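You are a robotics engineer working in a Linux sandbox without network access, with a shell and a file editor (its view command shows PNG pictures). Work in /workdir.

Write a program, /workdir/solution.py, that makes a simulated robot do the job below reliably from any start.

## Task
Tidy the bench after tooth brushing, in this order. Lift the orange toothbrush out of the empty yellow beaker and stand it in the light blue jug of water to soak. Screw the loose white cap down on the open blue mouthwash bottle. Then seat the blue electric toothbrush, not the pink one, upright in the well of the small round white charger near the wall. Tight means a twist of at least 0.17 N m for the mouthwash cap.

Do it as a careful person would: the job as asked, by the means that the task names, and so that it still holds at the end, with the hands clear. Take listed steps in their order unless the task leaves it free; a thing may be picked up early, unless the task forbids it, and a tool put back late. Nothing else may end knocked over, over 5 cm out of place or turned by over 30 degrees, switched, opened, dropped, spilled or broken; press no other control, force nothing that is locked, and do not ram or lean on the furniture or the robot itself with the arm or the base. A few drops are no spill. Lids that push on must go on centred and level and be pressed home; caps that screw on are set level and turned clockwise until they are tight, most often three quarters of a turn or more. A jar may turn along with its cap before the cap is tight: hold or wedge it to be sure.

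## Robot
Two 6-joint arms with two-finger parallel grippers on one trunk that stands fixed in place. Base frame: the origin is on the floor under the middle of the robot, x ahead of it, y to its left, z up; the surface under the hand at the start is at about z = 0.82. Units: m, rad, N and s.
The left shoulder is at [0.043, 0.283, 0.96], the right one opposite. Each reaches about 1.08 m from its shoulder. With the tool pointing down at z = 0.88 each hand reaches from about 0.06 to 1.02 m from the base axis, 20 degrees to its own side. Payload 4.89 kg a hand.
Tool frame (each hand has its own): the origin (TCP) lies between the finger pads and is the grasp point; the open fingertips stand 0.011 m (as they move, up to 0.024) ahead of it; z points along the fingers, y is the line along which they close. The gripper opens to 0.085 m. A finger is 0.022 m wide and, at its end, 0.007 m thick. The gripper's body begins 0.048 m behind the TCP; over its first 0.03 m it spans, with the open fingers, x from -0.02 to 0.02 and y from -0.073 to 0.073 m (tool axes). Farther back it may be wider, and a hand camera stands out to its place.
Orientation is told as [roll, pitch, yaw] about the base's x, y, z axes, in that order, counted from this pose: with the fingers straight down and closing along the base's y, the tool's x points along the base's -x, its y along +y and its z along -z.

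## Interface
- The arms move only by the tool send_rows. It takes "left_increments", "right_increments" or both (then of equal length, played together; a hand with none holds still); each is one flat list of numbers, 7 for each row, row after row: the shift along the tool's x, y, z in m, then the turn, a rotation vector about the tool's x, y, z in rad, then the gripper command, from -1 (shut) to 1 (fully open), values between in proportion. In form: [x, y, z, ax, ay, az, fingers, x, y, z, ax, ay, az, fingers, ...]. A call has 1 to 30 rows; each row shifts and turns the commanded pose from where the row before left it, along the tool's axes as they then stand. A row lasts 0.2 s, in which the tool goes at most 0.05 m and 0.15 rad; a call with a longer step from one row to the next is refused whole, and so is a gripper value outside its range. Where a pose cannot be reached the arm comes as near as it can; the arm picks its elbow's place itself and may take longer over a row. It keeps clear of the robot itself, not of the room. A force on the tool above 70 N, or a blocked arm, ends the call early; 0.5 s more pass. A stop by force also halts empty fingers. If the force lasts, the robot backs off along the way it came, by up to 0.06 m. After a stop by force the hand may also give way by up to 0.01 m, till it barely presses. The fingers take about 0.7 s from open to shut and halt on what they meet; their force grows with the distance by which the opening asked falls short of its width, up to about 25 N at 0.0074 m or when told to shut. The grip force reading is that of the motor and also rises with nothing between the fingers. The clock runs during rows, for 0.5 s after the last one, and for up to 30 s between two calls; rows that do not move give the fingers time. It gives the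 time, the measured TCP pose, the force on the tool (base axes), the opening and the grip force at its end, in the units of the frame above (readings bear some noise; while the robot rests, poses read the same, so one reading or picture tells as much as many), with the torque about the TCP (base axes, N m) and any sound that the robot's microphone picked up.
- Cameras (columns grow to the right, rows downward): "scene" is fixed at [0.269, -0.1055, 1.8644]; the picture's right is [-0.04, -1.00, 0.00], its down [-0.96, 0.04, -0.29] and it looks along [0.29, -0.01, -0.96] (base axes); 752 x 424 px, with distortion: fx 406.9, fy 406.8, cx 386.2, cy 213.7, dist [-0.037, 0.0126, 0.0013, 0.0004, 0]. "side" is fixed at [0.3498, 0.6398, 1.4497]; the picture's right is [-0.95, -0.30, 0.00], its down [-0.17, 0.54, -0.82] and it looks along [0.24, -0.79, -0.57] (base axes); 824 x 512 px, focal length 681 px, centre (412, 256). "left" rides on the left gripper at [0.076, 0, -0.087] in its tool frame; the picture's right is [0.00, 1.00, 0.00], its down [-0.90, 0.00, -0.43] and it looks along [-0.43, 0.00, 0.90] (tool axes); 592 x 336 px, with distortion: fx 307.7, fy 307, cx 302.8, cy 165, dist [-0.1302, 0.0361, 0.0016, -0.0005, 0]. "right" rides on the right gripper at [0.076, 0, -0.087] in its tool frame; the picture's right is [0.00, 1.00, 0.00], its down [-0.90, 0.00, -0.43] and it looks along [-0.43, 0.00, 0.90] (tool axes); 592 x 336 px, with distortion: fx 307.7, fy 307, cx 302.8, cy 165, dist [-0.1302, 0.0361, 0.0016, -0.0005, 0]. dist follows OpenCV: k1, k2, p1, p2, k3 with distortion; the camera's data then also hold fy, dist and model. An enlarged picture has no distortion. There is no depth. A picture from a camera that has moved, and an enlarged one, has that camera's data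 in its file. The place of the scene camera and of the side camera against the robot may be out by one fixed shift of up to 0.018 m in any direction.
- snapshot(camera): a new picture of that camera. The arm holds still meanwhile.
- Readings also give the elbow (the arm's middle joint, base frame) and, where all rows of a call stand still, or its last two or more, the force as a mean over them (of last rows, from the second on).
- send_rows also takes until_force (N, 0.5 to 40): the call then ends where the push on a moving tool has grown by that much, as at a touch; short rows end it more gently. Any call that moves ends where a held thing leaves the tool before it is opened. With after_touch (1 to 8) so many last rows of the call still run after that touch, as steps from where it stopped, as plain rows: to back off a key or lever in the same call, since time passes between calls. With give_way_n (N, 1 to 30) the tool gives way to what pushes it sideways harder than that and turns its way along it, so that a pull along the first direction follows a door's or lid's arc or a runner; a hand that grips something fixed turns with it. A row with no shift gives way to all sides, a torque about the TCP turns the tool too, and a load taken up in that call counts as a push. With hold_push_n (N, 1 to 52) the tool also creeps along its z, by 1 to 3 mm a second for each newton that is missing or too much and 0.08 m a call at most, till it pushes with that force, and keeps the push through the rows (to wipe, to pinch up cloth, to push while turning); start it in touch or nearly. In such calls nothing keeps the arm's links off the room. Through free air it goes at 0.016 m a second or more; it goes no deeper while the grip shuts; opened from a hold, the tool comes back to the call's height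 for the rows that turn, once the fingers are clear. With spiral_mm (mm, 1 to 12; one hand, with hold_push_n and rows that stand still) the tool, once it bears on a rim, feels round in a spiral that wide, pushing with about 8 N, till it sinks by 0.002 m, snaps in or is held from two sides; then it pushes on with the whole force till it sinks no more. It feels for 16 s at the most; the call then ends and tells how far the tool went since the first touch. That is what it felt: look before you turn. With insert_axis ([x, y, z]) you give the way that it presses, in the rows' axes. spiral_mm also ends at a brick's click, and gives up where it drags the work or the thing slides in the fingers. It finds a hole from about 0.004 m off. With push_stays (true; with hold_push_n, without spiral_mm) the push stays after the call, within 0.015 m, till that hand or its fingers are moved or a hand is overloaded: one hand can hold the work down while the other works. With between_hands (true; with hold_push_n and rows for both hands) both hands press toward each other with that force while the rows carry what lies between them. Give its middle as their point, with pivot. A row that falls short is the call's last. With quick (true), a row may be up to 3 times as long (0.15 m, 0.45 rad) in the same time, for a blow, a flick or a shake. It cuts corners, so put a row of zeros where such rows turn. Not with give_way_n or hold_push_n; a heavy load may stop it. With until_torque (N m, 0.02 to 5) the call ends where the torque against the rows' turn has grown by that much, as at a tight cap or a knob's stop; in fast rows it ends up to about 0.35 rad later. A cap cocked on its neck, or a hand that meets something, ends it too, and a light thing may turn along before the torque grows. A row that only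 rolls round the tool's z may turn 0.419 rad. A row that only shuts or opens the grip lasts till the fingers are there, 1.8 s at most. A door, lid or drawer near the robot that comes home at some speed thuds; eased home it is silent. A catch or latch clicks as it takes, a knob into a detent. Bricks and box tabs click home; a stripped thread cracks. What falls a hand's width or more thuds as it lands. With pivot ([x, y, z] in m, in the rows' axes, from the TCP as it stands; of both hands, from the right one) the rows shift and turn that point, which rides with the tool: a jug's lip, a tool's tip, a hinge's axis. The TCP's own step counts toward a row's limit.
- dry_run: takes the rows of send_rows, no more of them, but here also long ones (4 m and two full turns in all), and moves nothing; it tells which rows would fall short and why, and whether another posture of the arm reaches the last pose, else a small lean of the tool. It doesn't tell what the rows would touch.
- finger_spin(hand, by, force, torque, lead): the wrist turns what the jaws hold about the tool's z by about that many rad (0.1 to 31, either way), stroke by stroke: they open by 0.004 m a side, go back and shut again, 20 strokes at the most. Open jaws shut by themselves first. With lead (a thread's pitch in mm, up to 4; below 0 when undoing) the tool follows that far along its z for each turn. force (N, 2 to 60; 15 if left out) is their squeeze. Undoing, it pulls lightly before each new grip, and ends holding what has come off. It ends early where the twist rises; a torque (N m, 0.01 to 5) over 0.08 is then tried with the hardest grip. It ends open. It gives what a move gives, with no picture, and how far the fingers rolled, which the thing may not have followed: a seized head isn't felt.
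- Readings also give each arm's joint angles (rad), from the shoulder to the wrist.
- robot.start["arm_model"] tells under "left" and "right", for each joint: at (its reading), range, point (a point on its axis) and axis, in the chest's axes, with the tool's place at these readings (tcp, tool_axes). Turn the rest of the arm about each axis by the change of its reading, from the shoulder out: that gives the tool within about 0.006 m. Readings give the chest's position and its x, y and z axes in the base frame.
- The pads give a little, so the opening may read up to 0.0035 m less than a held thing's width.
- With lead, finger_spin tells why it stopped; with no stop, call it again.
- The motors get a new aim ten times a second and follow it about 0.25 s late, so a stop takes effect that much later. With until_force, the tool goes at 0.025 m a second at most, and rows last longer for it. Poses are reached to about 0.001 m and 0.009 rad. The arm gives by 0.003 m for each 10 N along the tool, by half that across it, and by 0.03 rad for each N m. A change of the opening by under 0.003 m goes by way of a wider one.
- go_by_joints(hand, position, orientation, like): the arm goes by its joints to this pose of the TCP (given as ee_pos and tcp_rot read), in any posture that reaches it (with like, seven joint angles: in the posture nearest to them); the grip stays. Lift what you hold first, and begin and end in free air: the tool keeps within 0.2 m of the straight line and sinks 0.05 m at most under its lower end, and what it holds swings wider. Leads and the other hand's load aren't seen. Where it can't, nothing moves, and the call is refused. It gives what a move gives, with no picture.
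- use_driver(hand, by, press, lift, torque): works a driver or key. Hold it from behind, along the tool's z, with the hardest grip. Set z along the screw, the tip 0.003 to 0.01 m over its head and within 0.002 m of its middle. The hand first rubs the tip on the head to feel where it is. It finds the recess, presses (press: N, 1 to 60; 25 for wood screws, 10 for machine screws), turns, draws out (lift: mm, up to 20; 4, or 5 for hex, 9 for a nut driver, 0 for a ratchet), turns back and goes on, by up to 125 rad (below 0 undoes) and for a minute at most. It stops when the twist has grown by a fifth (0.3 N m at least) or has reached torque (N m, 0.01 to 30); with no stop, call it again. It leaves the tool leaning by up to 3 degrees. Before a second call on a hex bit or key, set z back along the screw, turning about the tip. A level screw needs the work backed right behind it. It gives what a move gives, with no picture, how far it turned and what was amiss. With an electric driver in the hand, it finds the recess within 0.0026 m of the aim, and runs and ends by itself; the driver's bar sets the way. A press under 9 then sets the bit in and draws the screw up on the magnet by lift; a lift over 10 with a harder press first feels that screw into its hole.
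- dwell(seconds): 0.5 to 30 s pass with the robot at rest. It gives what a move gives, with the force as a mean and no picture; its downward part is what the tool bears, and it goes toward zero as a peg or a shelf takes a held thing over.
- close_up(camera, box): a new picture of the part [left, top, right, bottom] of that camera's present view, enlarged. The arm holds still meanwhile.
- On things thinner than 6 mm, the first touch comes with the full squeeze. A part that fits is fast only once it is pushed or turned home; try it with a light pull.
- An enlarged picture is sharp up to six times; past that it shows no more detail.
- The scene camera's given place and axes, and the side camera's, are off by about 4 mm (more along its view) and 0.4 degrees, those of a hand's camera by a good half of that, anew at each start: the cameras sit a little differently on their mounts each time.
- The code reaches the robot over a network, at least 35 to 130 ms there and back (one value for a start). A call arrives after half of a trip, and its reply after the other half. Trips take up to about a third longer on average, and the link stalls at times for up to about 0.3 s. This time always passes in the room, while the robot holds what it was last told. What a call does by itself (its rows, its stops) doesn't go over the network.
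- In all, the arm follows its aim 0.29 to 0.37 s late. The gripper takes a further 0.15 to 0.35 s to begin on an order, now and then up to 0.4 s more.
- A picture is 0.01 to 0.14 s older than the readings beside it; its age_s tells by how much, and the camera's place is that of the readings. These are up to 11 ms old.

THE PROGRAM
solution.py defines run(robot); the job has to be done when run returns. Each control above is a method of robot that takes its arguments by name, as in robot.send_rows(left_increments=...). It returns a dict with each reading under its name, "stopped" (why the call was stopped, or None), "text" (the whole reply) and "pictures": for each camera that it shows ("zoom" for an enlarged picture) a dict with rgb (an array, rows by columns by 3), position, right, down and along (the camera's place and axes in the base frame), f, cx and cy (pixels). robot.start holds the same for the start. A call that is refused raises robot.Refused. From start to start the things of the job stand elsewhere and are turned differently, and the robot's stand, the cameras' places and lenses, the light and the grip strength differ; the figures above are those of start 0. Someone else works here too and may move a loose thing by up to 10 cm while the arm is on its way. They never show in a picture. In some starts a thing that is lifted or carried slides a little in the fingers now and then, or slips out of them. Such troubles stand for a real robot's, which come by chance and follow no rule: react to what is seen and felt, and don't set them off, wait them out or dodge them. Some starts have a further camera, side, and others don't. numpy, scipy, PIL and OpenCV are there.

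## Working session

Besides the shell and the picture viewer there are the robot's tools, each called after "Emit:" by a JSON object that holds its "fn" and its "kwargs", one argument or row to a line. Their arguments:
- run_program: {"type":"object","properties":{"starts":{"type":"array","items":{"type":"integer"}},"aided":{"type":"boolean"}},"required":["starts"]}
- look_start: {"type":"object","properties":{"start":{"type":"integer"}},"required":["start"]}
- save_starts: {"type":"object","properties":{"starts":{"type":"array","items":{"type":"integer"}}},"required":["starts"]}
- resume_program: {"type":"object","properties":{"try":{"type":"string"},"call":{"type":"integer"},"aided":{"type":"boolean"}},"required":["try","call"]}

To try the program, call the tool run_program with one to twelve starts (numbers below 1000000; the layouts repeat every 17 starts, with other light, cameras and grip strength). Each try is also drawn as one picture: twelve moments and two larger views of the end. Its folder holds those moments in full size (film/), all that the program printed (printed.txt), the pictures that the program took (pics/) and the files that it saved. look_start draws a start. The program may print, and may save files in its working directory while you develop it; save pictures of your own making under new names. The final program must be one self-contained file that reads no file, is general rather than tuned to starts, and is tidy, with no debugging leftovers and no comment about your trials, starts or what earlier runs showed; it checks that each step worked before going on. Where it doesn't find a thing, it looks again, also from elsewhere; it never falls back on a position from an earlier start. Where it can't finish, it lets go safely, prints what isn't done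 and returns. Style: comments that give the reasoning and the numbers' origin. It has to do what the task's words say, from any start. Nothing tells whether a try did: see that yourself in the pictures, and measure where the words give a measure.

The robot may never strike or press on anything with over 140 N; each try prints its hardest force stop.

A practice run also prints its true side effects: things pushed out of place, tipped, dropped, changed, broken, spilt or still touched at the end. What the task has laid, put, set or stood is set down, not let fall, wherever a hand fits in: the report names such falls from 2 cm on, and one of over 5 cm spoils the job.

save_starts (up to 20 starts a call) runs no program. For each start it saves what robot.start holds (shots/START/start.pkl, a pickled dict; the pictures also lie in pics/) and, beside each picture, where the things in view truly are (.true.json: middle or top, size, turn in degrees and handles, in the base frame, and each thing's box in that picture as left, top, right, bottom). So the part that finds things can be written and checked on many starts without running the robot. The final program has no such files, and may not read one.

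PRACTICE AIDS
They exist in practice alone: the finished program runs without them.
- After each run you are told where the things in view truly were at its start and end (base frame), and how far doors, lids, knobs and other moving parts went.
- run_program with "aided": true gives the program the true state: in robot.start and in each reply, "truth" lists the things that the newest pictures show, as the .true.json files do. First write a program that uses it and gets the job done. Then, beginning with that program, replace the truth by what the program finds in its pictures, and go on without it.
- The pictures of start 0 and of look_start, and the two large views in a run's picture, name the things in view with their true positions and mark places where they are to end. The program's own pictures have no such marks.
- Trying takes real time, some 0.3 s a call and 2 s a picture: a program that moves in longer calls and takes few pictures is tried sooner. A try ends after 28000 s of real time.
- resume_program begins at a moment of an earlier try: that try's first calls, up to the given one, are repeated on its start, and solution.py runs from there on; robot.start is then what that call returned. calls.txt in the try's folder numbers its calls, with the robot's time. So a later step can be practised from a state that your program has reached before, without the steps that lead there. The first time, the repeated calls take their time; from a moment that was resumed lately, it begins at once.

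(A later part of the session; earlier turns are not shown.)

Emit:
{"fn": "run_program", "kwargs": {
  "starts": [9,0,4,7],
  "aided": true
}}

```text
start 9: the program crashed; ended at 487 s after 262 calls; force stops 0; side effects: none; picture: runs/010_start9/film.png
truly, at the start (base frame, m): toothbrush middle [0.5, -0.072, 0.918], turned -90.0 degrees; jug top [0.477, -0.501, 0.824], turned -43.0 degrees; mouthwash bottle middle [0.46, 0.249, 0.874], turned 67.0 degrees; electric toothbrush middle [0.77, 0.2, 0.941], turned -90.0 degrees; toothbrush charger well top [0.925, 0.175, 0.834], turned -90.0 degrees; mouthwash cap middle [0.655, 0.22, 0.982], turned -90.0 degrees; mouthwash bottle middle [0.655, 0.22, 0.904], turned -90.0 degrees; hand soap pump middle [0.654, 0.1, 0.975], slid to -0.0 (shut 0.0, open 0.012); beaker middle [0.5, -0.07, 0.865], turned -90.0 degrees; toothbrush key middle [0.753, 0.2, 0.92], slid to -0.0 (shut 0.0, open 0.003); hand soap bottle middle [0.665, 0.1, 0.886], turned -90.0 degrees; nail polish cap middle [0.65, -0.05, 0.858], turned -90.0 degrees; electric toothbrush middle [0.77, 0.135, 0.941], turned -90.0 degrees; mouthwash cap middle [0.47, 0.08, 0.829], turned -90.0 degrees; nail polish bottle middle [0.65, -0.05, 0.837], turned -90.0 degrees; folded glasses middle [0.65, 0.57, 0.841], turned -85.0 degrees
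truly, at the end (base frame, m): toothbrush middle [0.392, -0.524, 0.826], turned 129.0 degrees; mouthwash bottle middle [0.46, 0.249, 0.874], turned 67.0 degrees; electric toothbrush middle [0.77, 0.2, 0.941], turned -90.0 degrees; toothbrush charger well top [0.925, 0.175, 0.834], turned -90.0 degrees; mouthwash cap middle [0.47, 0.08, 0.829], turned -90.0 degrees; mouthwash cap middle [0.655, 0.22, 0.982], turned -90.0 degrees; mouthwash bottle middle [0.655, 0.22, 0.904], turned -90.0 degrees; hand soap pump middle [0.654, 0.1, 0.975], slid to -0.0 (shut 0.0, open 0.012); hand soap bottle middle [0.665, 0.1, 0.886], turned -90.0 degrees; beaker middle [0.5, -0.07, 0.865], turned -90.0 degrees; toothbrush key middle [0.753, 0.2, 0.92], slid to -0.0 (shut 0.0, open 0.003); nail polish cap middle [0.65, -0.05, 0.858], turned -90.0 degrees; nail polish bottle middle [0.65, -0.05, 0.837], turned -90.0 degrees; electric toothbrush middle [0.77, 0.135, 0.941], turned -90.0 degrees; gel nail tip middle [0.74, 0.043, 0.849], turned -90.0 degrees; gel nail tip middle [0.74, 0.024, 0.849], turned -90.0 degrees
truly, parts that move: hand soap pump slides from 0 (shut) to 12 (open) mm: -0 at the start, -0 to -0 on the way, -0 at the end; toothbrush key slides from 0 (shut) to 3 (open) mm: -0 at the start, -0 to -0 on the way, -0 at the end; sun cream flip lid turns from 0 (shut) to 150 (open) degrees: -0 at the start, -0 to -0 on the way, -0 at the end; hand cream flip lid turns from 0 (shut) to 150 (open) degrees: -0 at the start, -0 to -0 on the way, -0 at the end; nail lamp key slides from 0 (shut) to 3 (open) mm: -0 at the start, -0 to -0 on the way, -0 at the end; makeup mirror head turns from 0 (shut) to 35 (open) degrees: -0 at the start, -0 to -0 on the way, -0 at the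 end; wax warmer dial turns from 0 (shut) to 180 (open) degrees: 0 at the start, 0 to 0 on the way, 0 at the end; straightener arm turns from -9 (shut) to 0 (open) degrees: -9 at the start, -9 to -9 on the way, -9 at the end
lectric toothbrush 5158 [[0.5291, -0.5517, 0.8747], [0.4449, -0.4557, 1.0218]] len 0.195 std [0.0434 0.0175 0.0108] skew -0.008
  survey electric toothbrush [([0.487, -0.504, 0.948], None)] ([0.77, 0.2, 0.941], -90.0, 0)
  wall 1.1008356063400622
   left travel to [0.444 0.249 1.041] [ 0. -1.] gap 0.073 legs 1 t 384.2
     fit bottle [0.4608 0.2484 0.0109] on 90 of 90
   left travel to [0.457 0.264 1.041] [-75.  -1.] gap 0.093 legs 1 t 417.1
     fit bottle [0.4603 0.2478 0.0109] on 81 of 90
  disc bottle left [0.4601 0.2484 0.9296] miss 0.01 ([0.46, 0.249, 0.874], 67.0, 0)
  hold left 1 [0.4531 0.2414 0.873 ] [45. 58.] [0.4531 0.2414 0.873 ] [45. 58.] first 90.0 time 325.8
   left travel to [0.417 0.205 0.905] [45. 58.] gap 0.044 legs 3 t 420.6
     still_there [1. 0.]
   right travel to [0.444 0.248 1.043] [ 0. -1.] gap 0.05 legs 1 t 460.6
     fit bottle [0.4595 0.2495 0.0107] on 47 of 47
   right travel to [0.455 0.234 1.043] [75. -1.] gap 0.049 legs 1 t 466.3
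     fit bottle [0.4606 0.2497 0.0105] on 26 of 53
     fit bottle [0.4605 0.2497 0.0105] on 28 of 55
   right travel to [0.474 0.241 1.043] [150.  -1.] gap 0.051 legs 1 t 469.9
   right travel to [0.464 0.265 1.043] [-105.   -1.] gap 0.054 legs 1 t 474.0
TROUBLE cap_bottle the bottle is not to be seen
   left travel to [0.35 0.6  1.2 ] [0. 0.] gap -0.002 legs None t 487.4
Traceback (most recent call last):
  File "solution.py", line 1403, in run
    step(); print('DONE', step.__name__, job.link.readings['t']); break
    ~~~~^^
  File "solution.py", line 1384, in cap_bottle
    mouth = self.sight.disc(turner, MOUTH)
  File "solution.py", line 1049, in disc
    raise Missing(f'the {disc.name} is not to be seen')
<run_path>.Missing: the bottle is not to be seen

During handling of the above exception, another exception occurred:

Traceback (most recent call last):
  File "solution.py", line 1408, in run
    job.sight.survey()
    ~~~~~~~~~~~~~~~~^^
  File "solution.py", line 938, in survey
    self.arms[0].park()
    ~~~~~~~~~~~~~~~~~^^
  File "solution.py", line 456, in park
    self.travel(pose)
    ~~~~~~~~~~~^^^^^^
  File "solution.py", line 439, in travel
    raise Trouble(f'there is no clear way for the {self.name} arm')
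<run_path>.Trouble: there is no clear way for the left arm

start 0: the program crashed; ended at 774 s after 396 calls; force stops 0; side effects: ebrush1 tipped; picture: runs/010_start0/film.png
truly, at the start (base frame, m): toothbrush middle [0.45, -0.072, 0.918], turned -90.0 degrees; mouthwash bottle middle [0.536, 0.096, 0.874], turned -167.0 degrees; electric toothbrush middle [0.72, 0.2, 0.941], turned -90.0 degrees; toothbrush charger well top [0.823, 0.167, 0.834], turned -73.0 degrees; mouthwash cap middle [0.605, 0.22, 0.982], turned -90.0 degrees; hand soap pump middle [0.604, 0.1, 0.975], slid to -0.0 (shut 0.0, open 0.012); mouthwash bottle middle [0.605, 0.22, 0.904], turned -90.0 degrees; toothbrush key middle [0.703, 0.2, 0.92], slid to -0.0 (shut 0.0, open 0.003); toothbrush key middle [0.703, 0.135, 0.92], slid to -0.0 (shut 0.0, open 0.003); hand soap bottle middle [0.615, 0.1, 0.886], turned -90.0 degrees; lipstick cap middle [0.59, -0.42, 0.871], turned -90.0 degrees; wax pot middle [0.64, -0.222, 0.864], turned -110.0 degrees; electric toothbrush middle [0.72, 0.135, 0.941], turned -90.0 degrees; makeup mirror head middle [0.878, -0.37, 1.03], turned to -0.0 degrees (shut 0.0, open 35.0); makeup sponge middle [0.605, -0.35, 0.834]; face cream lid middle [0.73, -0.37, 0.866], turned -90.0 degrees
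truly, at the end (base frame, m): toothbrush middle [0.426, -0.412, 0.909], turned 9.0 degrees; mouthwash bottle middle [0.518, 0.138, 0.874], turned 178.0 degrees; electric toothbrush middle [0.699, 0.162, 0.835], turned -19.0 degrees; toothbrush charger well top [0.823, 0.167, 0.834], turned -73.0 degrees; toothbrush key middle [0.703, 0.135, 0.92], slid to -0.0 (shut 0.0, open 0.003); electric toothbrush middle [0.72, 0.135, 0.941], turned -89.0 degrees; hand soap pump middle [0.604, 0.1, 0.975], slid to -0.0 (shut 0.0, open 0.012); steamer nozzle middle [0.911, 0.305, 1.056], turned to -0.0 degrees (shut 0.0, open 45.0); mouthwash cap middle [0.605, 0.22, 0.982], turned -90.0 degrees; nail lamp key middle [0.83, -0.045, 0.921], slid to -0.0 (shut 0.0, open 0.003); toothbrush charger middle [0.823, 0.167, 0.841], turned -73.0 degrees; nail lamp middle [0.875, 0.005, 0.869], turned -90.0 degrees; toothbrush charger plug middle [1.038, 0.145, 0.99], turned -90.0 degrees; gel nail tip middle [0.69, 0.043, 0.849], turned -90.0 degrees; gel nail tip middle [0.69, 0.024, 0.849], turned -90.0 degrees; hand soap bottle middle [0.615, 0.1, 0.886], turned -90.0 degrees
truly, parts that move: hand soap pump slides from 0 (shut) to 12 (open) mm: -0 at the start, -0 to -0 on the way, -0 at the end; toothbrush key slides from 0 (shut) to 3 (open) mm: -0 at the start, -0 to -0 on the way, -0 at the end; makeup mirror head turns from 0 (shut) to 35 (open) degrees: -0 at the start, -0 to -0 on the way, -0 at the end; wax warmer dial turns from 0 (shut) to 180 (open) degrees: 0 at the start, 0 to 0 on the way, 0 at the end; nail lamp key slides from 0 (shut) to 3 (open) mm: -0 at the start, -0 to -0 on the way, -0 at the end; straightener arm turns from -9 (shut) to 0 (open) degrees: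 -9 at the start, -9 to -9 on the way, -9 at the end; sprung arm of the tongs turns from 0 (shut) to 12 (open) degrees: 12 at the start, 12 to 12 on the way, 12 at the end; steamer nozzle turns from 0 (shut) to 45 (open) degrees: -0 at the start, -0 to -0 on the way, -0 at the end
83
   left travel to [0.811 0.149 0.984] [60. -1.] gap 0.017 legs 1 t 713.9
     fit charger [0.8232 0.1679 0.0177] on 62 of 90
   left travel to [0.823 0.242 1.103] [-90.  -1.] gap 0.031 legs 3 t 748.2
     fit charger [0.823  0.1668 0.0177] on 61 of 90
  disc charger left [0.823  0.1674 0.8613] miss 0.05 ([0.823, 0.167, 0.834], -73.0, None)
   left travel to [0.665 0.22  1.025] [-15.  -1.] gap 0.035 legs 1 t 754.8
   left travel to [0.763 0.259 1.08 ] [-135.   -1.] gap 0.041 legs 1 t 758.3
   left travel to [0.792 0.127 1.064] [135.   9.] gap 0.01 legs 3 t 763.0
   rod electric toothbrush 12075 [[0.6998, 0.1661, 0.8372], [0.737, 0.2776, 0.8367]] len 0.117 std [0.0331 0.0102 0.0067] skew -0.0
  rod electric toothbrush [0.7184 0.2219 0.82  ] [0.7184 0.2219 1.063 ] mid [0.7184 0.2219 0.9415] ([0.699, 0.162, 0.835], -19.0, 90)
    grip [-105.   48.] 0.045 stand 0.03
    grip [-105.   58.] 0.043 stand 0.03
    grip [-112.   40.] 0.046 stand 0.029
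   left travel to [0.731 0.271 1.004] [-105.   48.] gap -0.003 legs None t 774.1
TROUBLE dock_brush there is no clear way for the left arm
   left travel to [0.35 0.6  1.2 ] [0. 0.] gap -0.006 legs None t 774.1
Traceback (most recent call last):
  File "solution.py", line 1403, in run
    step(); print('DONE', step.__name__, job.link.readings['t']); break
    ~~~~^^
  File "solution.py", line 1234, in dock_brush
    self.stand_brush(ELECTRIC, WELL, 0.026)
    ~~~~~~~~~~~~~~~~^^^^^^^^^^^^^^^^^^^^^^^
  File "solution.py", line 1182, in stand_brush
    arm.travel(backed(grip, 0.06))
    ~~~~~~~~~~^^^^^^^^^^^^^^^^^^^^
  File "solution.py", line 439, in travel
    raise Trouble(f'there is no clear way for the {self.name} arm')
<run_path>.Trouble: there is no clear way for the left arm

During handling of the above exception, another exception occurred:

Traceback (most recent call last):
  File "solution.py", line 1408, in run
    job.sight.survey()
    ~~~~~~~~~~~~~~~~^^
  File "solution.py", line 938, in survey
    self.arms[0].park()
    ~~~~~~~~~~~~~~~~~^^
  File "solution.py", line 456, in park
    self.travel(pose)
    ~~~~~~~~~~~^^^^^^
  File "solution.py", line 439, in travel
    raise Trouble(f'there is no clear way for the {self.name} arm')
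<run_path>.Trouble: there is no clear way for the left arm

start 4: the program ran to its end; ended at 827 s after 428 calls; force stops 0; side effects: ebrush1 tipped; picture: runs/010_start4/film.png
truly, at the start (base frame, m): toothbrush middle [0.5, -0.122, 0.918], turned -90.0 degrees; mouthwash bottle middle [0.511, 0.353, 0.874], turned -131.0 degrees; electric toothbrush middle [0.77, 0.15, 0.941], turned -90.0 degrees; toothbrush charger well top [0.859, 0.125, 0.834], turned -67.0 degrees; mouthwash cap middle [0.655, 0.17, 0.982], turned -90.0 degrees; hand soap pump middle [0.654, 0.05, 0.975], slid to -0.0 (shut 0.0, open 0.012); nail polish cap middle [0.65, -0.1, 0.858], turned -90.0 degrees; mouthwash bottle middle [0.655, 0.17, 0.904], turned -90.0 degrees; beaker middle [0.5, -0.12, 0.865], turned -90.0 degrees; toothbrush key middle [0.753, 0.15, 0.92], slid to -0.0 (shut 0.0, open 0.003); nail polish bottle middle [0.65, -0.1, 0.837], turned -90.0 degrees; gel nail tip middle [0.74, -0.083, 0.849], turned -90.0 degrees; wax pot middle [0.69, -0.272, 0.864], turned -110.0 degrees; hand soap bottle middle [0.665, 0.05, 0.886], turned -90.0 degrees; gel nail tip middle [0.74, -0.064, 0.849], turned -90.0 degrees; gel nail tip middle [0.74, -0.045, 0.849], turned -90.0 degrees
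truly, at the end (base frame, m): toothbrush middle [0.404, -0.445, 0.909], turned 29.0 degrees; mouthwash bottle middle [0.491, 0.333, 0.874], turned -129.0 degrees; electric toothbrush middle [0.882, 0.179, 0.835], turned 58.0 degrees; toothbrush charger well top [0.86, 0.125, 0.834], turned -67.0 degrees; water jug middle [0.422, -0.459, 0.895], turned -55.0 degrees
truly, parts that move: hand soap pump slides from 0 (shut) to 12 (open) mm: -0 at the start, -0 to -0 on the way, -0 at the end; toothbrush key slides from 0 (shut) to 3 (open) mm: -0 at the start, -0 to -0 on the way, -0 at the end; hand cream flip lid turns from 0 (shut) to 150 (open) degrees: -0 at the start, -0 to -0 on the way, -0 at the end; sun cream flip lid turns from 0 (shut) to 150 (open) degrees: -0 at the start, -0 to -0 on the way, -0 at the end; baby oil flip cap turns from 0 (shut) to 150 (open) degrees: -0 at the start, -0 to -0 on the way, -0 at the end; nail lamp key slides from 0 (shut) to 3 (open) mm: -0 at the start, -0 to -0 on the way, -0 at the end; makeup mirror head turns from 0 (shut) to 35 (open) degrees: -0 at the start, -0 to -0 on the way, -0 at the end; wax warmer dial turns from 0 (shut) to 180 (open) degrees: 0 at the start, 0 to 0 on the way, 0 at the end
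.48   1.254] [0. 8.] gap 0.093 legs 1 t 768.3
   right travel to [ 0.47  -0.345  1.181] [ 70. -11.] gap 0.093 legs 1 t 770.0
   right travel to [ 0.47  -0.205  1.181] [-70. -11.] gap 0.093 legs 1 t 773.1
   right travel to [ 0.35 -0.6   1.2 ] [0. 0.] gap 0.086 legs 1 t 778.1
   left travel to [0.371 0.48  1.239] [ 0. -4.] gap 0.084 legs 1 t 781.4
   left travel to [0.371 0.4   1.239] [ 0. -4.] gap 0.09 legs 1 t 793.0
   left travel to [0.371 0.32  1.239] [ 0. -4.] gap 0.093 legs 1 t 794.7
   left travel to [0.371 0.24  1.239] [ 0. -4.] gap 0.093 legs 1 t 796.3
   left travel to [0.371 0.16  1.239] [ 0. -4.] gap 0.093 legs 1 t 798.0
   left travel to [0.371 0.08  1.239] [ 0. -4.] gap 0.093 legs 1 t 799.7
   left travel to [ 0.371 -0.     1.239] [ 0. -4.] gap 0.093 legs 1 t 801.2
   left travel to [ 0.667 -0.     1.254] [0. 8.] gap 0.093 legs 1 t 802.9
   left travel to [0.667 0.08  1.254] [0. 8.] gap 0.093 legs 1 t 805.6
   left travel to [0.667 0.16  1.254] [0. 8.] gap 0.093 legs 1 t 807.4
   left travel to [0.667 0.24  1.254] [0. 8.] gap 0.093 legs 1 t 809.3
   left travel to [0.667 0.32  1.254] [0. 8.] gap 0.093 legs 1 t 811.0
   left travel to [0.667 0.4   1.254] [0. 8.] gap 0.093 legs 1 t 812.5
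   left travel to [0.667 0.48  1.254] [0. 8.] gap 0.093 legs 1 t 814.3
   left travel to [0.47  0.345 1.181] [-70. -11.] gap 0.093 legs 1 t 816.0
   left travel to [0.47  0.205 1.181] [ 70. -11.] gap 0.093 legs 1 t 819.1
   left travel to [0.35 0.6  1.2 ] [0. 0.] gap 0.086 legs 1 t 824.0
  survey jug [([0.407, -0.442, 0.97], 0.74)] ([0.413, -0.446, 0.824], -55.0, None)
  survey bottle [([0.491, 0.334, 0.928], 0.98), ([0.889, 0.605, 0.928], 0.4), ([0.874, 0.622, 0.928], 0.38)] ([0.491, 0.333, 0.874], -129.0, 0)
  survey cap [([0.469, 0.031, 0.838], 0.94), ([0.747, 0.534, 0.838], 0.77), ([0.635, 0.549, 0.838], 0.59)] ([0.47, 0.03, 0.829], -90.0, 0)
  survey charger [([0.859, 0.125, 0.86], 0.89), ([1.058, -0.438, 0.86], 0.64), ([1.062, 0.624, 0.86], 0.64)] ([0.86, 0.125, 0.834], -67.0, None)
   rod orange toothbrush 121 [[0.3836, -0.4709, 0.9282], [0.3651, -0.4553, 0.9993]] len 0.075 std [0.0166 0.0055 0.0019] skew -0.004
  survey orange toothbrush [([0.374, -0.463, 0.964], None)] ([0.404, -0.445, 0.909], 29.0, 63)
   rod electric toothbrush 2530 [[0.9101, 0.1607, 0.838], [0.7756, 0.2409, 0.8438]] len 0.157 std [0.0417 0.0151 0.006 ] skew -0.009
  survey electric toothbrush [([0.843, 0.201, 0.841], None)] ([0.882, 0.179, 0.835], 58.0, 90)
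  wall 1.0973248070071713

start 7: the program crashed; ended at 499 s after 251 calls; force stops 0; side effects: none; picture: runs/010_start7/film.png
truly, at the start (base frame, m): toothbrush middle [0.5, -0.072, 0.918], turned -90.0 degrees; mouthwash bottle middle [0.574, 0.277, 0.874], turned 30.0 degrees; electric toothbrush middle [0.77, 0.2, 0.941], turned -90.0 degrees; toothbrush charger well top [1.026, 0.136, 0.834], turned 101.0 degrees; mouthwash cap middle [0.655, 0.22, 0.982], turned -90.0 degrees; hand soap pump middle [0.654, 0.1, 0.975], slid to -0.0 (shut 0.0, open 0.012); beaker middle [0.5, -0.07, 0.865], turned -90.0 degrees; mouthwash bottle middle [0.655, 0.22, 0.904], turned -90.0 degrees; nail polish cap middle [0.65, -0.05, 0.858], turned -90.0 degrees; wax pot middle [0.69, -0.222, 0.864], turned -110.0 degrees; toothbrush key middle [0.753, 0.2, 0.92], slid to -0.0 (shut 0.0, open 0.003); nail polish bottle middle [0.65, -0.05, 0.837], turned -90.0 degrees; hand soap bottle middle [0.665, 0.1, 0.886], turned -90.0 degrees; toothbrush key middle [0.753, 0.135, 0.92], slid to -0.0 (shut 0.0, open 0.003); mouthwash cap middle [0.47, 0.08, 0.829], turned -90.0 degrees; makeup sponge middle [0.655, -0.35, 0.834]
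truly, at the end (base frame, m): toothbrush middle [0.484, -0.454, 0.908], turned -121.0 degrees; mouthwash bottle middle [0.574, 0.277, 0.874], turned 30.0 degrees; electric toothbrush middle [0.77, 0.2, 0.941], turned -90.0 degrees; toothbrush charger well top [1.026, 0.136, 0.834], turned 101.0 degrees; toothbrush charger plug middle [1.088, 0.145, 0.99], turned -90.0 degrees; nail lamp middle [0.925, 0.005, 0.869], turned -90.0 degrees; toothbrush charger cord middle [1.018, 0.168, 0.868]; nail lamp key middle [0.88, -0.045, 0.921], slid to -0.0 (shut 0.0, open 0.003); facial steamer plug middle [1.088, 0.235, 0.99], turned -90.0 degrees; toothbrush key middle [0.753, 0.135, 0.92], slid to -0.0 (shut 0.0, open 0.003); steamer nozzle middle [0.961, 0.305, 1.056], turned to -0.0 degrees (shut 0.0, open 45.0); electric toothbrush middle [0.77, 0.135, 0.941], turned -90.0 degrees; toothbrush charger middle [1.026, 0.136, 0.841], turned 101.0 degrees; nail lamp plug middle [1.088, -0.045, 0.99], turned -90.0 degrees; toothbrush key middle [0.753, 0.2, 0.92], slid to -0.0 (shut 0.0, open 0.003); facial steamer middle [0.919, 0.305, 0.927], turned -90.0 degrees
truly, parts that move: hand soap pump slides from 0 (shut) to 12 (open) mm: -0 at the start, -0 to -0 on the way, -0 at the end; toothbrush key slides from 0 (shut) to 3 (open) mm: -0 at the start, -0 to -0 on the way, -0 at the end; sun cream flip lid turns from 0 (shut) to 150 (open) degrees: -0 at the start, -0 to -0 on the way, -0 at the end; hand cream flip lid turns from 0 (shut) to 150 (open) degrees: -0 at the start, -0 to -0 on the way, -0 at the end; baby oil flip cap turns from 0 (shut) to 150 (open) degrees: -0 at the start, -0 to -0 on the way, -0 at the end; nail lamp key slides from 0 (shut) to 3 (open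) mm: -0 at the start, -0 to -0 on the way, -0 at the end; makeup mirror head turns from 0 (shut) to 35 (open) degrees: -0 at the start, -0 to -0 on the way, -0 at the end; wax warmer dial turns from 0 (shut) to 180 (open) degrees: 0 at the start, 0 to 0 on the way, 0 at the end
[0.0431 0.0076 0.0057] skew -0.0
  survey electric toothbrush [([0.769, 0.2, 0.9], None)] ([0.77, 0.2, 0.941], -90.0, 0)
  wall 1.1209143459440982
   left travel to [0.926 0.163 1.013] [-15.  18.] gap 0.005 legs 1 t 464.4
     fit charger [1.03   0.135  0.0179] on 83 of 90
   left travel to [0.929 0.108 1.013] [15. 18.] gap 0.027 legs 1 t 496.2
     fit charger [1.0289 0.1364 0.0178] on 77 of 90
  disc charger left [1.0268 0.1357 0.8628] miss 0.36 ([1.026, 0.136, 0.834], 101.0, None)
TROUBLE dock_brush the left arm has no clear place to go
   left travel to [0.35 0.6  1.2 ] [0. 0.] gap -0.007 legs None t 498.5
Traceback (most recent call last):
  File "solution.py", line 1403, in run
    step(); print('DONE', step.__name__, job.link.readings['t']); break
    ~~~~^^
  File "solution.py", line 1234, in dock_brush
    self.stand_brush(ELECTRIC, WELL, 0.026)
    ~~~~~~~~~~~~~~~~^^^^^^^^^^^^^^^^^^^^^^^
  File "solution.py", line 1178, in stand_brush
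    foot, top = self.sight.rod(arm, rod)
                ~~~~~~~~~~~~~~^^^^^^^^^^
  File "solution.py", line 1078, in rod
    self.approach(arm, rod, guess, 0.004, 0.3, 30, views[-2:])
    ~~~~~~~~~~~~~^^^^^^^^^^^^^^^^^^^^^^^^^^^^^^^^^^^^^^^^^^^^^
  File "solution.py", line 1013, in approach
    self.vantage(arm, thing, spot, radius, poses, wishes)
    ~~~~~~~~~~~~^^^^^^^^^^^^^^^^^^^^^^^^^^^^^^^^^^^^^^^^^
  File "solution.py", line 1002, in vantage
    arm.travel_to_best(poses, np.where(framed & (gap > 0.008), scores, -np.inf))
    ~~~~~~~~~~~~~~~~~~^^^^^^^^^^^^^^^^^^^^^^^^^^^^^^^^^^^^^^^^^^^^^^^^^^^^^^^^^^
  File "solution.py", line 449, in travel_to_best
    raise Trouble(f'the {self.name} arm has no clear place to go')
<run_path>.Trouble: the left arm has no clear place to go

During handling of the above exception, another exception occurred:

Traceback (most recent call last):
  File "solution.py", line 1408, in run
    job.sight.survey()
    ~~~~~~~~~~~~~~~~^^
  File "solution.py", line 938, in survey
    self.arms[0].park()
    ~~~~~~~~~~~~~~~~~^^
  File "solution.py", line 456, in park
    self.travel(pose)
    ~~~~~~~~~~~^^^^^^
  File "solution.py", line 439, in travel
    raise Trouble(f'there is no clear way for the {self.name} arm')
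<run_path>.Trouble: there is no clear way for the left arm
```

```bash
cd /workdir; cat > tools/pr.sh <<'E'
#!/bin/bash
# pr.sh RUN: printed.txt without the survey moves
grep -v -E 'travel to \[ ?0\.(371|667|47 ) |^  File|^    [~^a-z].*[~^]$' /workdir/runs/$1/printed.txt | cut -c1-${2:-220}
E
chmod +x tools/pr.sh; tools/pr.sh 010_start9 | head -90
```

```text
   left travel to [0.35 0.6  1.2 ] [0. 0.] gap 0.093 legs 1 t 0.0
   right travel to [ 0.35 -0.6   1.2 ] [0. 0.] gap 0.086 legs 1 t 36.8
   calibrate 1073 [ 2.7  0.1  2.8 -3.8 -1.3  0. ] 0.06
   left travel to [0.35 0.6  1.2 ] [0. 0.] gap 0.086 legs 1 t 87.3
   calibrate 1237 [-0.1  2.   0.2 -1.2 -0.3  0.4] 0.11
  survey jug [([0.472, -0.497, 0.97], 0.81)] ([0.477, -0.501, 0.824], -43.0, None)
  survey bottle [([0.46, 0.249, 0.928], 0.98), ([0.883, 0.658, 0.928], 0.42), ([0.874, 0.682, 0.928], 0.36)] ([0.46, 0.249, 0.874], 67.0, 0)
  survey cap [([0.469, 0.08, 0.838], 0.92), ([0.911, 0.175, 0.838], 0.55), ([0.879, -0.343, 0.838], 0.52)] ([0.47, 0.08, 0.829], -90.0, 0)
  survey charger [([0.925, 0.175, 0.86], 0.92), ([1.06, -0.384, 0.86], 0.59)] ([0.925, 0.175, 0.834], -90.0, None)
   rod orange toothbrush 290 [[0.4819, -0.0069, 0.9546], [0.5171, -0.0122, 0.8837]] len 0.079 std [0.0183 0.0121 0.0019] skew -0.004
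  survey orange toothbrush [([0.499, -0.01, 0.919], None)] ([0.5, -0.072, 0.918], -90.0, 0)
   rod electric toothbrush 5215 [[0.5328, -0.5532, 0.8721], [0.4441, -0.4573, 1.0221]] len 0.199 std [0.0446 0.0175 0.0107] skew -0.01
  survey electric toothbrush [([0.488, -0.505, 0.947], None)] ([0.77, 0.2, 0.941], -90.0, 0)
  wall 1.100626255084407
   right travel to [ 0.49  -0.497  1.159] [  0. -22.] gap 0.093 legs 1 t 90.6
     fit jug [ 0.4773 -0.5006  0.0522] on 87 of 89
     fit jug [ 0.4772 -0.5007  0.0521] on 80 of 89
  disc jug right [ 0.4772 -0.5006  0.9707] miss 0.04 ([0.477, -0.501, 0.824], -43.0, None)
   right travel to [0.46  0.06  1.093] [-60.   9.] gap 0.093 legs 1 t 125.6
   right travel to [0.556 0.047 1.093] [-135.    9.] gap 0.093 legs 1 t 129.7
   right travel to [ 0.569 -0.049  1.093] [150.   9.] gap 0.093 legs 1 t 133.2
   rod orange toothbrush 552 [[0.5025, 0.0165, 0.912], [0.501, -0.1012, 0.9077]] len 0.118 std [0.0291 0.005  0.0013] skew 0.028
  rod orange toothbrush [ 0.5002 -0.1653  0.9054] [0.5025 0.0165 0.912 ] mid [ 0.5013 -0.0744  0.9087] ([0.5, -0.072, 0.918], -90.0, 0)
    grip [ 89. -43.] 0.013 stand 0.039
    grip [ 89. -33.] 0.013 stand 0.031
    grip [ 89. -23.] 0.013 stand 0.021
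    grip [ 89. -13.] 0.013 stand 0.022
   right travel to [0.503 0.043 0.961] [ 89. -43.] gap 0.031 legs 1 t 143.4
     still_there [0.86 0.  ]
  probe taken believed mid [ 0.5013 -0.0744  0.9087] true ([0.501, -0.072, 0.918], -92.0, 0) in tool [0.0553 0.0007 0.0492] w 0.0116
  probe lifted believed mid [ 0.5015 -0.0748  0.9537] true ([0.5, -0.074, 0.941], -92.0, 20) in tool [0.0415 0.0018 0.0664] w 0.0119
   right travel to [0.503 0.002 1.2  ] [89. 39.] gap 0.003 legs 1 t 157.0
   right travel to [ 0.619 -0.332  1.211] [-150.   39.] gap 0.093 legs 1 t 161.4
     fit jug [ 0.4774 -0.4996  0.0518] on 53 of 65
  glance jug [ 0.4774 -0.4996  0.9707] [ 0.4772 -0.5006  0.9707] ([0.477, -0.501, 0.824], -43.0, None)
   right travel to [ 0.479 -0.488  1.158] [82. 39.] gap 0.021 legs 1 t 173.9
  probe over believed mid [ 0.4788 -0.4908  1.073 ] true ([0.48, -0.476, 1.072], 84.0, 104) in tool [0.0399 0.001  0.0679] w 0.0119
   stopped: stopped in row 5 (right hand): the force on the tool changed by as much as was asked; the commanded pose now lies on the row's line, as far along as t
  probe down believed mid [ 0.4788 -0.4907  1.0599] true ([0.481, -0.476, 1.059], 85.0, 104) in tool [0.0399 0.0001 0.0678] w 0.0119
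  short by 0.14469791783603947
TROUBLE soak_brush the orange toothbrush did not reach the floor of the jug
   right travel to [ 0.35 -0.6   1.2 ] [0. 0.] gap 0.086 legs 1 t 226.3
   left travel to [0.35 0.6  1.2 ] [0. 0.] gap 0.086 legs 1 t 273.4
  survey jug [([0.472, -0.498, 0.97], 0.81)] ([0.477, -0.501, 0.824], -42.0, None)
  survey bottle [([0.46, 0.249, 0.928], 0.98), ([0.881, 0.66, 0.928], 0.42), ([0.873, 0.684, 0.928], 0.35)] ([0.46, 0.249, 0.874], 67.0, 0)
  survey cap [([0.469, 0.08, 0.838], 0.93), ([0.912, 0.178, 0.838], 0.55), ([0.638, 0.606, 0.838], 0.53)] ([0.47, 0.08, 0.829], -90.0, 0)
  survey charger [([0.925, 0.175, 0.86], 0.92)] ([0.925, 0.175, 0.834], -90.0, None)
   rod orange toothbrush 67 [[0.4191, -0.5517, 0.8244], [0.3892, -0.5132, 0.8296]] len 0.049 std [0.0135 0.0051 0.0014] skew -0.003
  survey orange toothbrush [] ([0.392, -0.524, 0.826], 129.0, 90)
   rod electric toothbrush 5261 [[0.529, -0.5516, 0.8748], [0.4476, -0.4558, 1.0213]] len 0.193 std [0.0434 0.0175 0.0109] skew -0.007
  survey electric toothbrush [([0.488, -0.504, 0.948], None)] ([0.77, 0.2, 0.941], -90.0, 0)
  wall 1.1009655120329094
   right travel to [ 0.49  -0.498  1.159] [  0. -22.] gap 0.093 legs 1 t 276.7
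     fit jug [ 0.4771 -0.5005  0.0522] on 86 of 89
   right travel to [ 0.464 -0.508  1.16 ] [ 30. -12.] gap 0.093 legs 1 t 303.9
     fit jug [ 0.4767 -0.5009  0.0522] on 83 of 89
  disc jug right [ 0.4774 -0.5005  0.9667] miss 0.01 ([0.477, -0.501, 0.824], -42.0, None)
TROUBLE soak_brush the orange toothbrush is not to be seen
   right travel to [ 0.35 -0.6   1.2 ] [0. 0.] gap 0.086 legs 1 t 338.6
   left travel to [0.35 0.6  1.2 ] [0. 0.] gap 0.087 legs 1 t 380.9
  survey jug [([0.472, -0.497, 0.97], 0.81)] ([0.477, -0.501, 0.824], -42.0, None)
  survey bottle [([0.46, 0.249, 0.928], 0.98), ([0.888, 0.656, 0.928], 0.41), ([0.876, 0.683, 0.928], 0.35)] ([0.46, 0.249, 0.874], 67.0, 0)
  survey cap [([0.469, 0.08, 0.838], 0.91), ([0.912, 0.176, 0.838], 0.55), ([0.679, -0.658, 0.838], 0.53)] ([0.47, 0.08, 0.829], -90.0, 0)
  survey charger [([0.925, 0.175, 0.86], 0.93)] ([0.925, 0.175, 0.834], -90.0, None)
   rod orange toothbrush 64 [[0.4191, -0.5512, 0.8244], [0.3891, -0.5133, 0.8293]] len 0.049 std [0.0128 0.0051 0.0014] skew -0.003
  survey orange toothbrush [] ([0.392, -0.524, 0.826], 129.0, 90)
   rod electric toothbrush 5158 [[0.5291, -0.5517, 0.8747], [0.4449, -0.4557, 1.0218]] len 0.195 std [0.0434 0.0175 0.0108] skew -0.008
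  survey electric toothbrush [([0.487, -0.504, 0.948], None)] ([0.77, 0.2, 0.941], -90.0, 0)
  wall 1.1008356063400622
   left travel to [0.444 0.249 1.041] [ 0. -1.] gap 0.073 legs 1 t 384.2
     fit bottle [0.4608 0.2484 0.0109] on 90 of 90
   left travel to [0.457 0.264 1.041] [-75.  -1.] gap 0.093 legs 1 t 417.1
     fit bottle [0.4603 0.2478 0.0109] on 81 of 90
  disc bottle left [0.4601 0.2484 0.9296] miss 0.01 ([0.46, 0.249, 0.874], 67.0, 0)
  hold left 1 [0.4531 0.2414 0.873 ] [45. 58.] [0.4531 0.2414 0.873 ] [45. 58.] first 90.0 time 325.8
   left travel to [0.417 0.205 0.905] [45. 58.] gap 0.044 legs 3 t 420.6
     still_there [1. 0.]
   right travel to [0.444 0.248 1.043] [ 0. -1.] gap 0.05 legs 1 t 460.6
     fit bottle [0.4595 0.2495 0.0107] on 47 of 47
   right travel to [0.455 0.234 1.043] [75. -1.] gap 0.049 legs 1 t 466.3
     fit bottle [0.4606 0.2497 0.0105] on 26 of 53
     fit bottle [0.4605 0.2497 0.0105] on 28 of 55
   right travel to [0.474 0.241 1.043] [150.  -1.] gap 0.051 legs 1 t 469.9
   right travel to [0.464 0.265 1.043] [-105.   -1.] gap 0.054 legs 1 t 474.0
TROUBLE cap_bottle the bottle is not to be seen
   left travel to [0.35 0.6  1.2 ] [0. 0.] gap -0.002 legs None t 487.4
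Traceback (most recent call last):
```

```bash
cd /workdir && tools/pr.sh 010_start4 | head -150
```

```text
   left travel to [0.35 0.6  1.2 ] [0. 0.] gap 0.093 legs 1 t 0.0
   right travel to [ 0.35 -0.6   1.2 ] [0. 0.] gap 0.087 legs 1 t 37.3
   calibrate 943 [ 0.2  0.3 -2.7  0.8 -1.7  3.3] 0.07
   left travel to [0.35 0.6  1.2 ] [0. 0.] gap 0.086 legs 1 t 86.7
   calibrate 1302 [ 1.7 -0.8  4.9  1.3 -1.3 -1.3] 0.09
  survey jug [([0.41, -0.442, 0.97], 0.87)] ([0.413, -0.446, 0.824], -55.0, None)
  survey bottle [([0.511, 0.354, 0.928], 0.98), ([0.88, 0.61, 0.928], 0.4), ([0.904, 0.603, 0.928], 0.35)] ([0.511, 0.353, 0.874], -131.0, 0)
  survey cap [([0.469, 0.031, 0.838], 0.94), ([0.748, 0.534, 0.838], 0.76), ([0.636, 0.549, 0.838], 0.6)] ([0.47, 0.03, 0.829], -90.0, 0)
  survey charger [([0.859, 0.126, 0.86], 0.89), ([1.057, -0.437, 0.86], 0.65), ([0.825, 0.366, 0.86], 0.6)] ([0.859, 0.125, 0.834], -67.0, None)
   rod orange toothbrush 369 [[0.4985, -0.0357, 0.9178], [0.5018, -0.1547, 0.9059]] len 0.12 std [0.0333 0.0158 0.0025] skew 0.034
  survey orange toothbrush [([0.5, -0.095, 0.912], None)] ([0.5, -0.122, 0.918], -90.0, 0)
   rod electric toothbrush 1143 [[0.7673, 0.1502, 0.9801], [0.7702, 0.1499, 0.8199]] len 0.16 std [0.0416 0.0075 0.0058] skew 0.002
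  survey electric toothbrush [([0.769, 0.15, 0.9], None)] ([0.77, 0.15, 0.941], -90.0, 0)
  wall 1.0953548278387721
   right travel to [ 0.334 -0.422  1.143] [-15.   9.] gap 0.053 legs 4 t 90.0
     fit jug [ 0.4129 -0.4448  0.0522] on 58 of 79
   right travel to [ 0.336 -0.521  1.127] [45. 18.] gap 0.033 legs 4 t 123.7
     fit jug [ 0.4129 -0.4442  0.0522] on 64 of 70
  disc jug right [ 0.4125 -0.4446  0.9706] miss 0.01 ([0.413, -0.446, 0.824], -55.0, None)
   right travel to [ 0.5   -0.143  1.097] [90. -1.] gap 0.031 legs 4 t 128.1
   right travel to [ 0.58  -0.095  1.086] [-180.    9.] gap 0.093 legs 1 t 132.3
   right travel to [ 0.521 -0.018  1.086] [-105.    9.] gap 0.093 legs 1 t 136.2
   rod orange toothbrush 601 [[0.5005, -0.1812, 0.913], [0.4997, -0.0333, 0.9073]] len 0.148 std [0.0434 0.0061 0.0015] skew -0.024
  rod orange toothbrush [ 0.5006 -0.2151  0.9143] [ 0.4997 -0.0333  0.9073] mid [ 0.5002 -0.1242  0.9108] ([0.5, -0.122, 0.918], -90.0, 0)
    grip [ 90. -47.] 0.014 stand 0.028
    grip [ 90. -37.] 0.014 stand 0.024
    grip [ 90. -27.] 0.015 stand 0.014
    grip [ 90. -17.] 0.016 stand -inf
   right travel to [ 0.5   -0.003  0.954] [ 90. -47.] gap 0.037 legs 1 t 146.3
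     still_there [1. 0.]
  probe taken believed mid [ 0.5002 -0.1242  0.9108] true ([0.5, -0.122, 0.918], -90.0, 0) in tool [0.0546 0.0003 0.0514] w 0.0114
  probe lifted believed mid [ 0.5002 -0.1241  0.9565] true ([0.5, -0.122, 0.963], -90.0, 0) in tool [0.0541 0.0003 0.0519] w 0.0114
   right travel to [ 0.5   -0.047  1.2  ] [90. 39.] gap 0.02 legs 1 t 162.3
   right travel to [ 0.286 -0.625  1.251] [75. 39.] gap 0.069 legs 1 t 166.9
     fit jug [ 0.4121 -0.4449  0.0521] on 60 of 67
  glance jug [ 0.4121 -0.4449  0.9706] [ 0.4125 -0.4446  0.9706] ([0.413, -0.446, 0.824], -55.0, None)
   right travel to [ 0.401 -0.449  1.158] [-158.   39.] gap 0.015 legs 4 t 174.1
  probe over believed mid [ 0.4035 -0.4484  1.0728] true ([0.41, -0.446, 1.075], 21.0, 86) in tool [0.0548 0.0004 0.0518] w 0.0114
   stopped: stopped in row 5 (right hand): the force on the tool changed by as much as was asked; the commanded pose now lies on the row's line, as far along as t
  probe down believed mid [ 0.4032 -0.4473  0.9128] true ([0.41, -0.444, 0.915], 23.0, 86) in tool [ 0.0553 -0.0003  0.0514] w 0.0114
  short by -0.002307276535319147
  end ([0.404, -0.445, 0.909], 29.0, 63) ([0.413, -0.446, 0.824], -55.0, None)
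DONE soak_brush 213.5
   right travel to [ 0.35 -0.6   1.2 ] [0. 0.] gap 0.006 legs 1 t 213.5
   left travel to [0.495 0.354 1.041] [ 0. -1.] gap 0.088 legs 1 t 219.0
     fit bottle [0.5106 0.3534 0.0109] on 90 of 90
   left travel to [0.506 0.338 1.041] [75. -1.] gap 0.093 legs 1 t 221.9
     fit bottle [0.5103 0.3532 0.0109] on 88 of 90
  disc bottle left [0.5104 0.3533 0.9281] miss 0.17 ([0.511, 0.353, 0.874], -131.0, 0)
TROUBLE cap_bottle there is no room to hold the bottle and turn its cap
   left travel to [0.35 0.6  1.2 ] [0. 0.] gap 0.09 legs 1 t 225.4
   right travel to [ 0.35 -0.6   1.2 ] [0. 0.] gap 0.086 legs 1 t 291.0
   left travel to [0.35 0.6  1.2 ] [0. 0.] gap 0.086 legs 1 t 336.5
  survey jug [([0.407, -0.442, 0.97], 0.73)] ([0.413, -0.446, 0.824], -55.0, None)
  survey bottle [([0.511, 0.354, 0.928], 0.98), ([0.884, 0.607, 0.928], 0.4), ([0.872, 0.625, 0.928], 0.36)] ([0.511, 0.353, 0.874], -131.0, 0)
  survey cap [([0.469, 0.031, 0.838], 0.93), ([0.747, 0.534, 0.838], 0.77), ([0.635, 0.557, 0.838], 0.58)] ([0.47, 0.03, 0.829], -90.0, 0)
  survey charger [([0.859, 0.126, 0.86], 0.9), ([1.057, -0.437, 0.86], 0.65), ([1.061, 0.624, 0.86], 0.62)] ([0.859, 0.125, 0.834], -67.0, None)
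   rod orange toothbrush 122 [[0.3838, -0.47, 0.9285], [0.3648, -0.456, 0.9993]] len 0.075 std [0.0168 0.0054 0.0019] skew -0.003
  survey orange toothbrush [([0.374, -0.463, 0.964], None)] ([0.404, -0.445, 0.909], 29.0, 63)
   rod electric toothbrush 1181 [[0.7675, 0.1496, 0.9801], [0.7704, 0.1506, 0.8199]] len 0.16 std [0.0424 0.0075 0.0059] skew -0.0
  survey electric toothbrush [([0.769, 0.15, 0.9], None)] ([0.77, 0.15, 0.941], -90.0, 0)
  wall 1.094852650822364
   left travel to [0.494 0.354 1.041] [ 0. -1.] gap 0.091 legs 1 t 339.8
     fit bottle [0.5111 0.3534 0.0109] on 90 of 90
   left travel to [0.507 0.369 1.041] [-75.  -1.] gap 0.093 legs 1 t 372.6
     fit bottle [0.5111 0.3531 0.0108] on 85 of 90
  disc bottle left [0.511  0.3534 0.9284] miss 0.12 ([0.511, 0.353, 0.874], -131.0, 0)
  hold left 2 [0.5039 0.3463 0.873 ] [45. 58.] [0.4839 0.3263 0.873 ] [45. 58.] first 75.0 time 123.6
   left travel to [0.468 0.31  0.905] [45. 58.] gap 0.044 legs 3 t 376.1
     still_there [0.97 0.  ]
   stopped: stopped in row 5 (left hand): the force on the tool changed by as much as was asked; the commanded pose now lies on the row's line, as far along as th
   right travel to [0.496 0.328 1.042] [-60. -12.] gap 0.049 legs 1 t 419.9
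TROUBLE cap_bottle the right arm has no clear place to go
   left travel to [0.35 0.6  1.2 ] [0. 0.] gap 0.008 legs 1 t 434.5
   right travel to [ 0.35 -0.6   1.2 ] [0. 0.] gap 0.087 legs 1 t 473.3
   left travel to [0.35 0.6  1.2 ] [0. 0.] gap 0.087 legs 1 t 515.2
  survey jug [([0.407, -0.441, 0.97], 0.72)] ([0.413, -0.446, 0.824], -55.0, None)
  survey bottle [([0.491, 0.333, 0.928], 0.98), ([0.879, 0.612, 0.928], 0.4), ([0.872, 0.635, 0.928], 0.35)] ([0.491, 0.333, 0.874], -129.0, 0)
  survey cap [([0.469, 0.031, 0.838], 0.94), ([0.644, 0.484, 0.838], 0.6), ([0.635, 0.549, 0.838], 0.59)] ([0.47, 0.03, 0.829], -90.0, 0)
  survey charger [([0.859, 0.126, 0.86], 0.9), ([1.058, -0.437, 0.86], 0.64), ([1.062, 0.624, 0.86], 0.61)] ([0.859, 0.125, 0.834], -67.0, None)
   rod orange toothbrush 119 [[0.3819, -0.4686, 0.9353], [0.365, -0.4559, 0.9994]] len 0.067 std [0.0158 0.0057 0.0019] skew 0.003
  survey orange toothbrush [([0.373, -0.462, 0.967], None)] ([0.404, -0.445, 0.909], 29.0, 63)
   rod electric toothbrush 1175 [[0.7674, 0.1497, 0.9801], [0.7703, 0.1504, 0.8199]] len 0.16 std [0.0423 0.0074 0.0059] skew 0.0
  survey electric toothbrush [([0.769, 0.15, 0.9], None)] ([0.77, 0.15, 0.941], -90.0, 0)
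  wall 1.095872838029366
   left travel to [0.795 0.089 1.103] [30. -1.] gap 0.027 legs 1 t 518.6
     fit charger [0.86   0.1258 0.0177] on 67 of 90
   left travel to [0.823 0.19  1.103] [-60.  -1.] gap 0.025 legs 1 t 553.1
     fit charger [0.8598 0.1245 0.0176] on 60 of 90
  disc charger left [0.8593 0.1254 0.862 ] miss 0.05 ([0.859, 0.125, 0.834], -67.0, None)
   left travel to [0.689 0.15  1.074] [0. 9.] gap 0.005 legs 3 t 557.1
   left travel to [0.769 0.102 1.085] [90. -1.] gap 0.031 legs 3 t 562.9
   left travel to [0.773 0.165 1.091] [-105.  -12.] gap 0.029 legs 4 t 567.5
   rod electric toothbrush 1875 [[0.7553, 0.1432, 0.8326], [0.7654, 0.1524, 0.9775]] len 0.145 std [0.0391 0.0067 0.0041] skew -0.022
  rod electric toothbrush [0.7603 0.1478 0.82  ] [0.7603 0.1478 1.063 ] mid [0.7603 0.1478 0.9415] ([0.77, 0.15, 0.941], -90.0, 0)
    grip [-38.  48.] 0.005 stand -inf
    grip [-38.  58.] -0.008 stand -inf
    grip [-38.  40.] 0.008 stand -inf
TROUBLE dock_brush there is no room to take the electric toothbrush to the charger
   left travel to [0.35 0.6  1.2 ] [0. 0.] gap 0.024 legs 3 t 575.9
   right travel to [ 0.35 -0.6   1.2 ] [0. 0.] gap 0.087 legs 1 t 616.2
   left travel to [0.35 0.6  1.2 ] [0. 0.] gap 0.086 legs 1 t 663.6
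  survey jug [([0.406, -0.441, 0.97], 0.74)] ([0.413, -0.446, 0.824], -55.0, None)
  survey bottle [([0.491, 0.334, 0.928], 0.98), ([0.88, 0.613, 0.928], 0.39), ([0.905, 0.603, 0.928], 0.36)] ([0.491, 0.333, 0.874], -129.0, 0)
  survey cap [([0.469, 0.031, 0.838], 0.93), ([0.748, 0.534, 0.838], 0.76), ([0.636, 0.548, 0.838], 0.59)] ([0.47, 0.03, 0.829], -90.0, 0)
  survey charger [([0.859, 0.126, 0.86], 0.9), ([1.057, -0.437, 0.86], 0.65), ([0.823, 0.368, 0.86], 0.59)] ([0.859, 0.125, 0.834], -67.0, None)
   rod orange toothbrush 120 [[0.3841, -0.4696, 0.9285], [0.3649, -0.4558, 0.9993]] len 0.075 std [0.0168 0.0055 0.0019] skew -0.003
  survey orange toothbrush [([0.374, -0.463, 0.964], None)] ([0.404, -0.445, 0.909], 29.0, 63)
   rod electric toothbrush 1174 [[0.7675, 0.1498, 0.9801], [0.7704, 0.1504, 0.8199]] len 0.16 std [0.0422 0.0075 0.0059] skew 0.001
  survey electric toothbrush [([0.769, 0.15, 0.9], None)] ([0.77, 0.15, 0.941], -90.0, 0)
  wall 1.0972175397075743
   left travel to [0.822 0.19  1.103] [-60.  -1.] gap 0.028 legs 1 t 667.0
     fit charger [0.8599 0.1246 0.0176] on 61 of 90
   left travel to [0.796 0.088 1.103] [30. -1.] gap 0.027 legs 1 t 702.0
     fit charger [0.8597 0.1258 0.0176] on 54 of 90
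  disc charger left [0.8593 0.1253 0.8617] miss 0.24 ([0.859, 0.125, 0.834], -67.0, None)
   left travel to [0.692 0.129 1.074] [15.  9.] gap 0.026 legs 4 t 706.8
   left travel to [0.729 0.219 1.074] [-60.   9.] gap 0.035 legs 1 t 711.7
   left travel to [0.825 0.207 1.074] [-135.    9.] gap 0.055 legs 1 t 715.2
   rod electric toothbrush 9560 [[0.7691, 0.149, 0.8199], [0.7699, 0.1504, 0.974]] len 0.154 std [0.0422 0.007  0.0064] skew 0.005
  rod electric toothbrush [0.7695 0.1497 0.82  ] [0.7695 0.1497 1.063 ] mid [0.7695 0.1497 0.9415] ([0.77, 0.15, 0.941], -90.0, 0)
    grip [-82.  48.] 0.013 stand 0.029
    grip [-90.  58.] 0.012 stand 0.03
    grip [-53.  40.] 0.016 stand 0.028
   left travel to [0.763 0.2   1.004] [-82.  48.] gap 0.025 legs 1 t 718.7
     still_there [1. 0.]
     fit_rod [ 0.0769  7.7073 -0.7449  4.8493] on 66 of 80
  probe taken believed mid [0.7695 0.1497 0.9415] true ([0.769, 0.15, 0.942], -90.0, 1) in tool [0.0119 0.0002 0.0188] w 0.0269
     fit_rod [-0.1082  6.7692 -0.711   4.2129] on 67 of 80
  probe lifted believed mid [0.7687 0.1496 0.9861] true ([0.768, 0.149, 0.987], -90.0, 0) in tool [ 0.011  -0.      0.0192] w 0.0269
   left travel to [0.805 0.276 1.062] [-90.  48.] gap 0.008 legs 3 t 733.1
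     fit charger [0.8595 0.1247 0.0175] on 90 of 90
  glance charger [0.8595 0.1247 0.8617] [0.8593 0.1253 0.8617] ([0.859, 0.125, 0.834], -67.0, None)
TROUBLE dock_brush the left arm has no clear place to go
   left travel to [0.35 0.6  1.2 ] [0. 0.] gap 0.083 legs 1 t 741.9
   right travel to [ 0.35 -0.6   1.2 ] [0. 0.] gap 0.086 legs 1 t 778.1
   left travel to [0.35 0.6  1.2 ] [0. 0.] gap 0.086 legs 1 t 824.0
  survey jug [([0.407, -0.442, 0.97], 0.74)] ([0.413, -0.446, 0.824], -55.0, None)
  survey bottle [([0.491, 0.334, 0.928], 0.98), ([0.889, 0.605, 0.928], 0.4), ([0.874, 0.622, 0.928], 0.38)] ([0.491, 0.333, 0.874], -129.0, 0)
  survey cap [([0.469, 0.031, 0.838], 0.94), ([0.747, 0.534, 0.838], 0.77), ([0.635, 0.549, 0.838], 0.59)] ([0.47, 0.03, 0.829], -90.0, 0)
  survey charger [([0.859, 0.125, 0.86], 0.89), ([1.058, -0.438, 0.86], 0.64), ([1.062, 0.624, 0.86], 0.64)] ([0.86, 0.125, 0.834], -67.0, None)
   rod orange toothbrush 121 [[0.3836, -0.4709, 0.9282], [0.3651, -0.4553, 0.9993]] len 0.075 std [0.0166 0.0055 0.0019] skew -0.004
  survey orange toothbrush [([0.374, -0.463, 0.964], None)] ([0.404, -0.445, 0.909], 29.0, 63)
   rod electric toothbrush 2530 [[0.9101, 0.1607, 0.838], [0.7756, 0.2409, 0.8438]] len 0.157 std [0.0417 0.0151 0.006 ] skew -0.009
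  survey electric toothbrush [([0.843, 0.201, 0.841], None)] ([0.882, 0.179, 0.835], 58.0, 90)
  wall 1.0973248070071713
```

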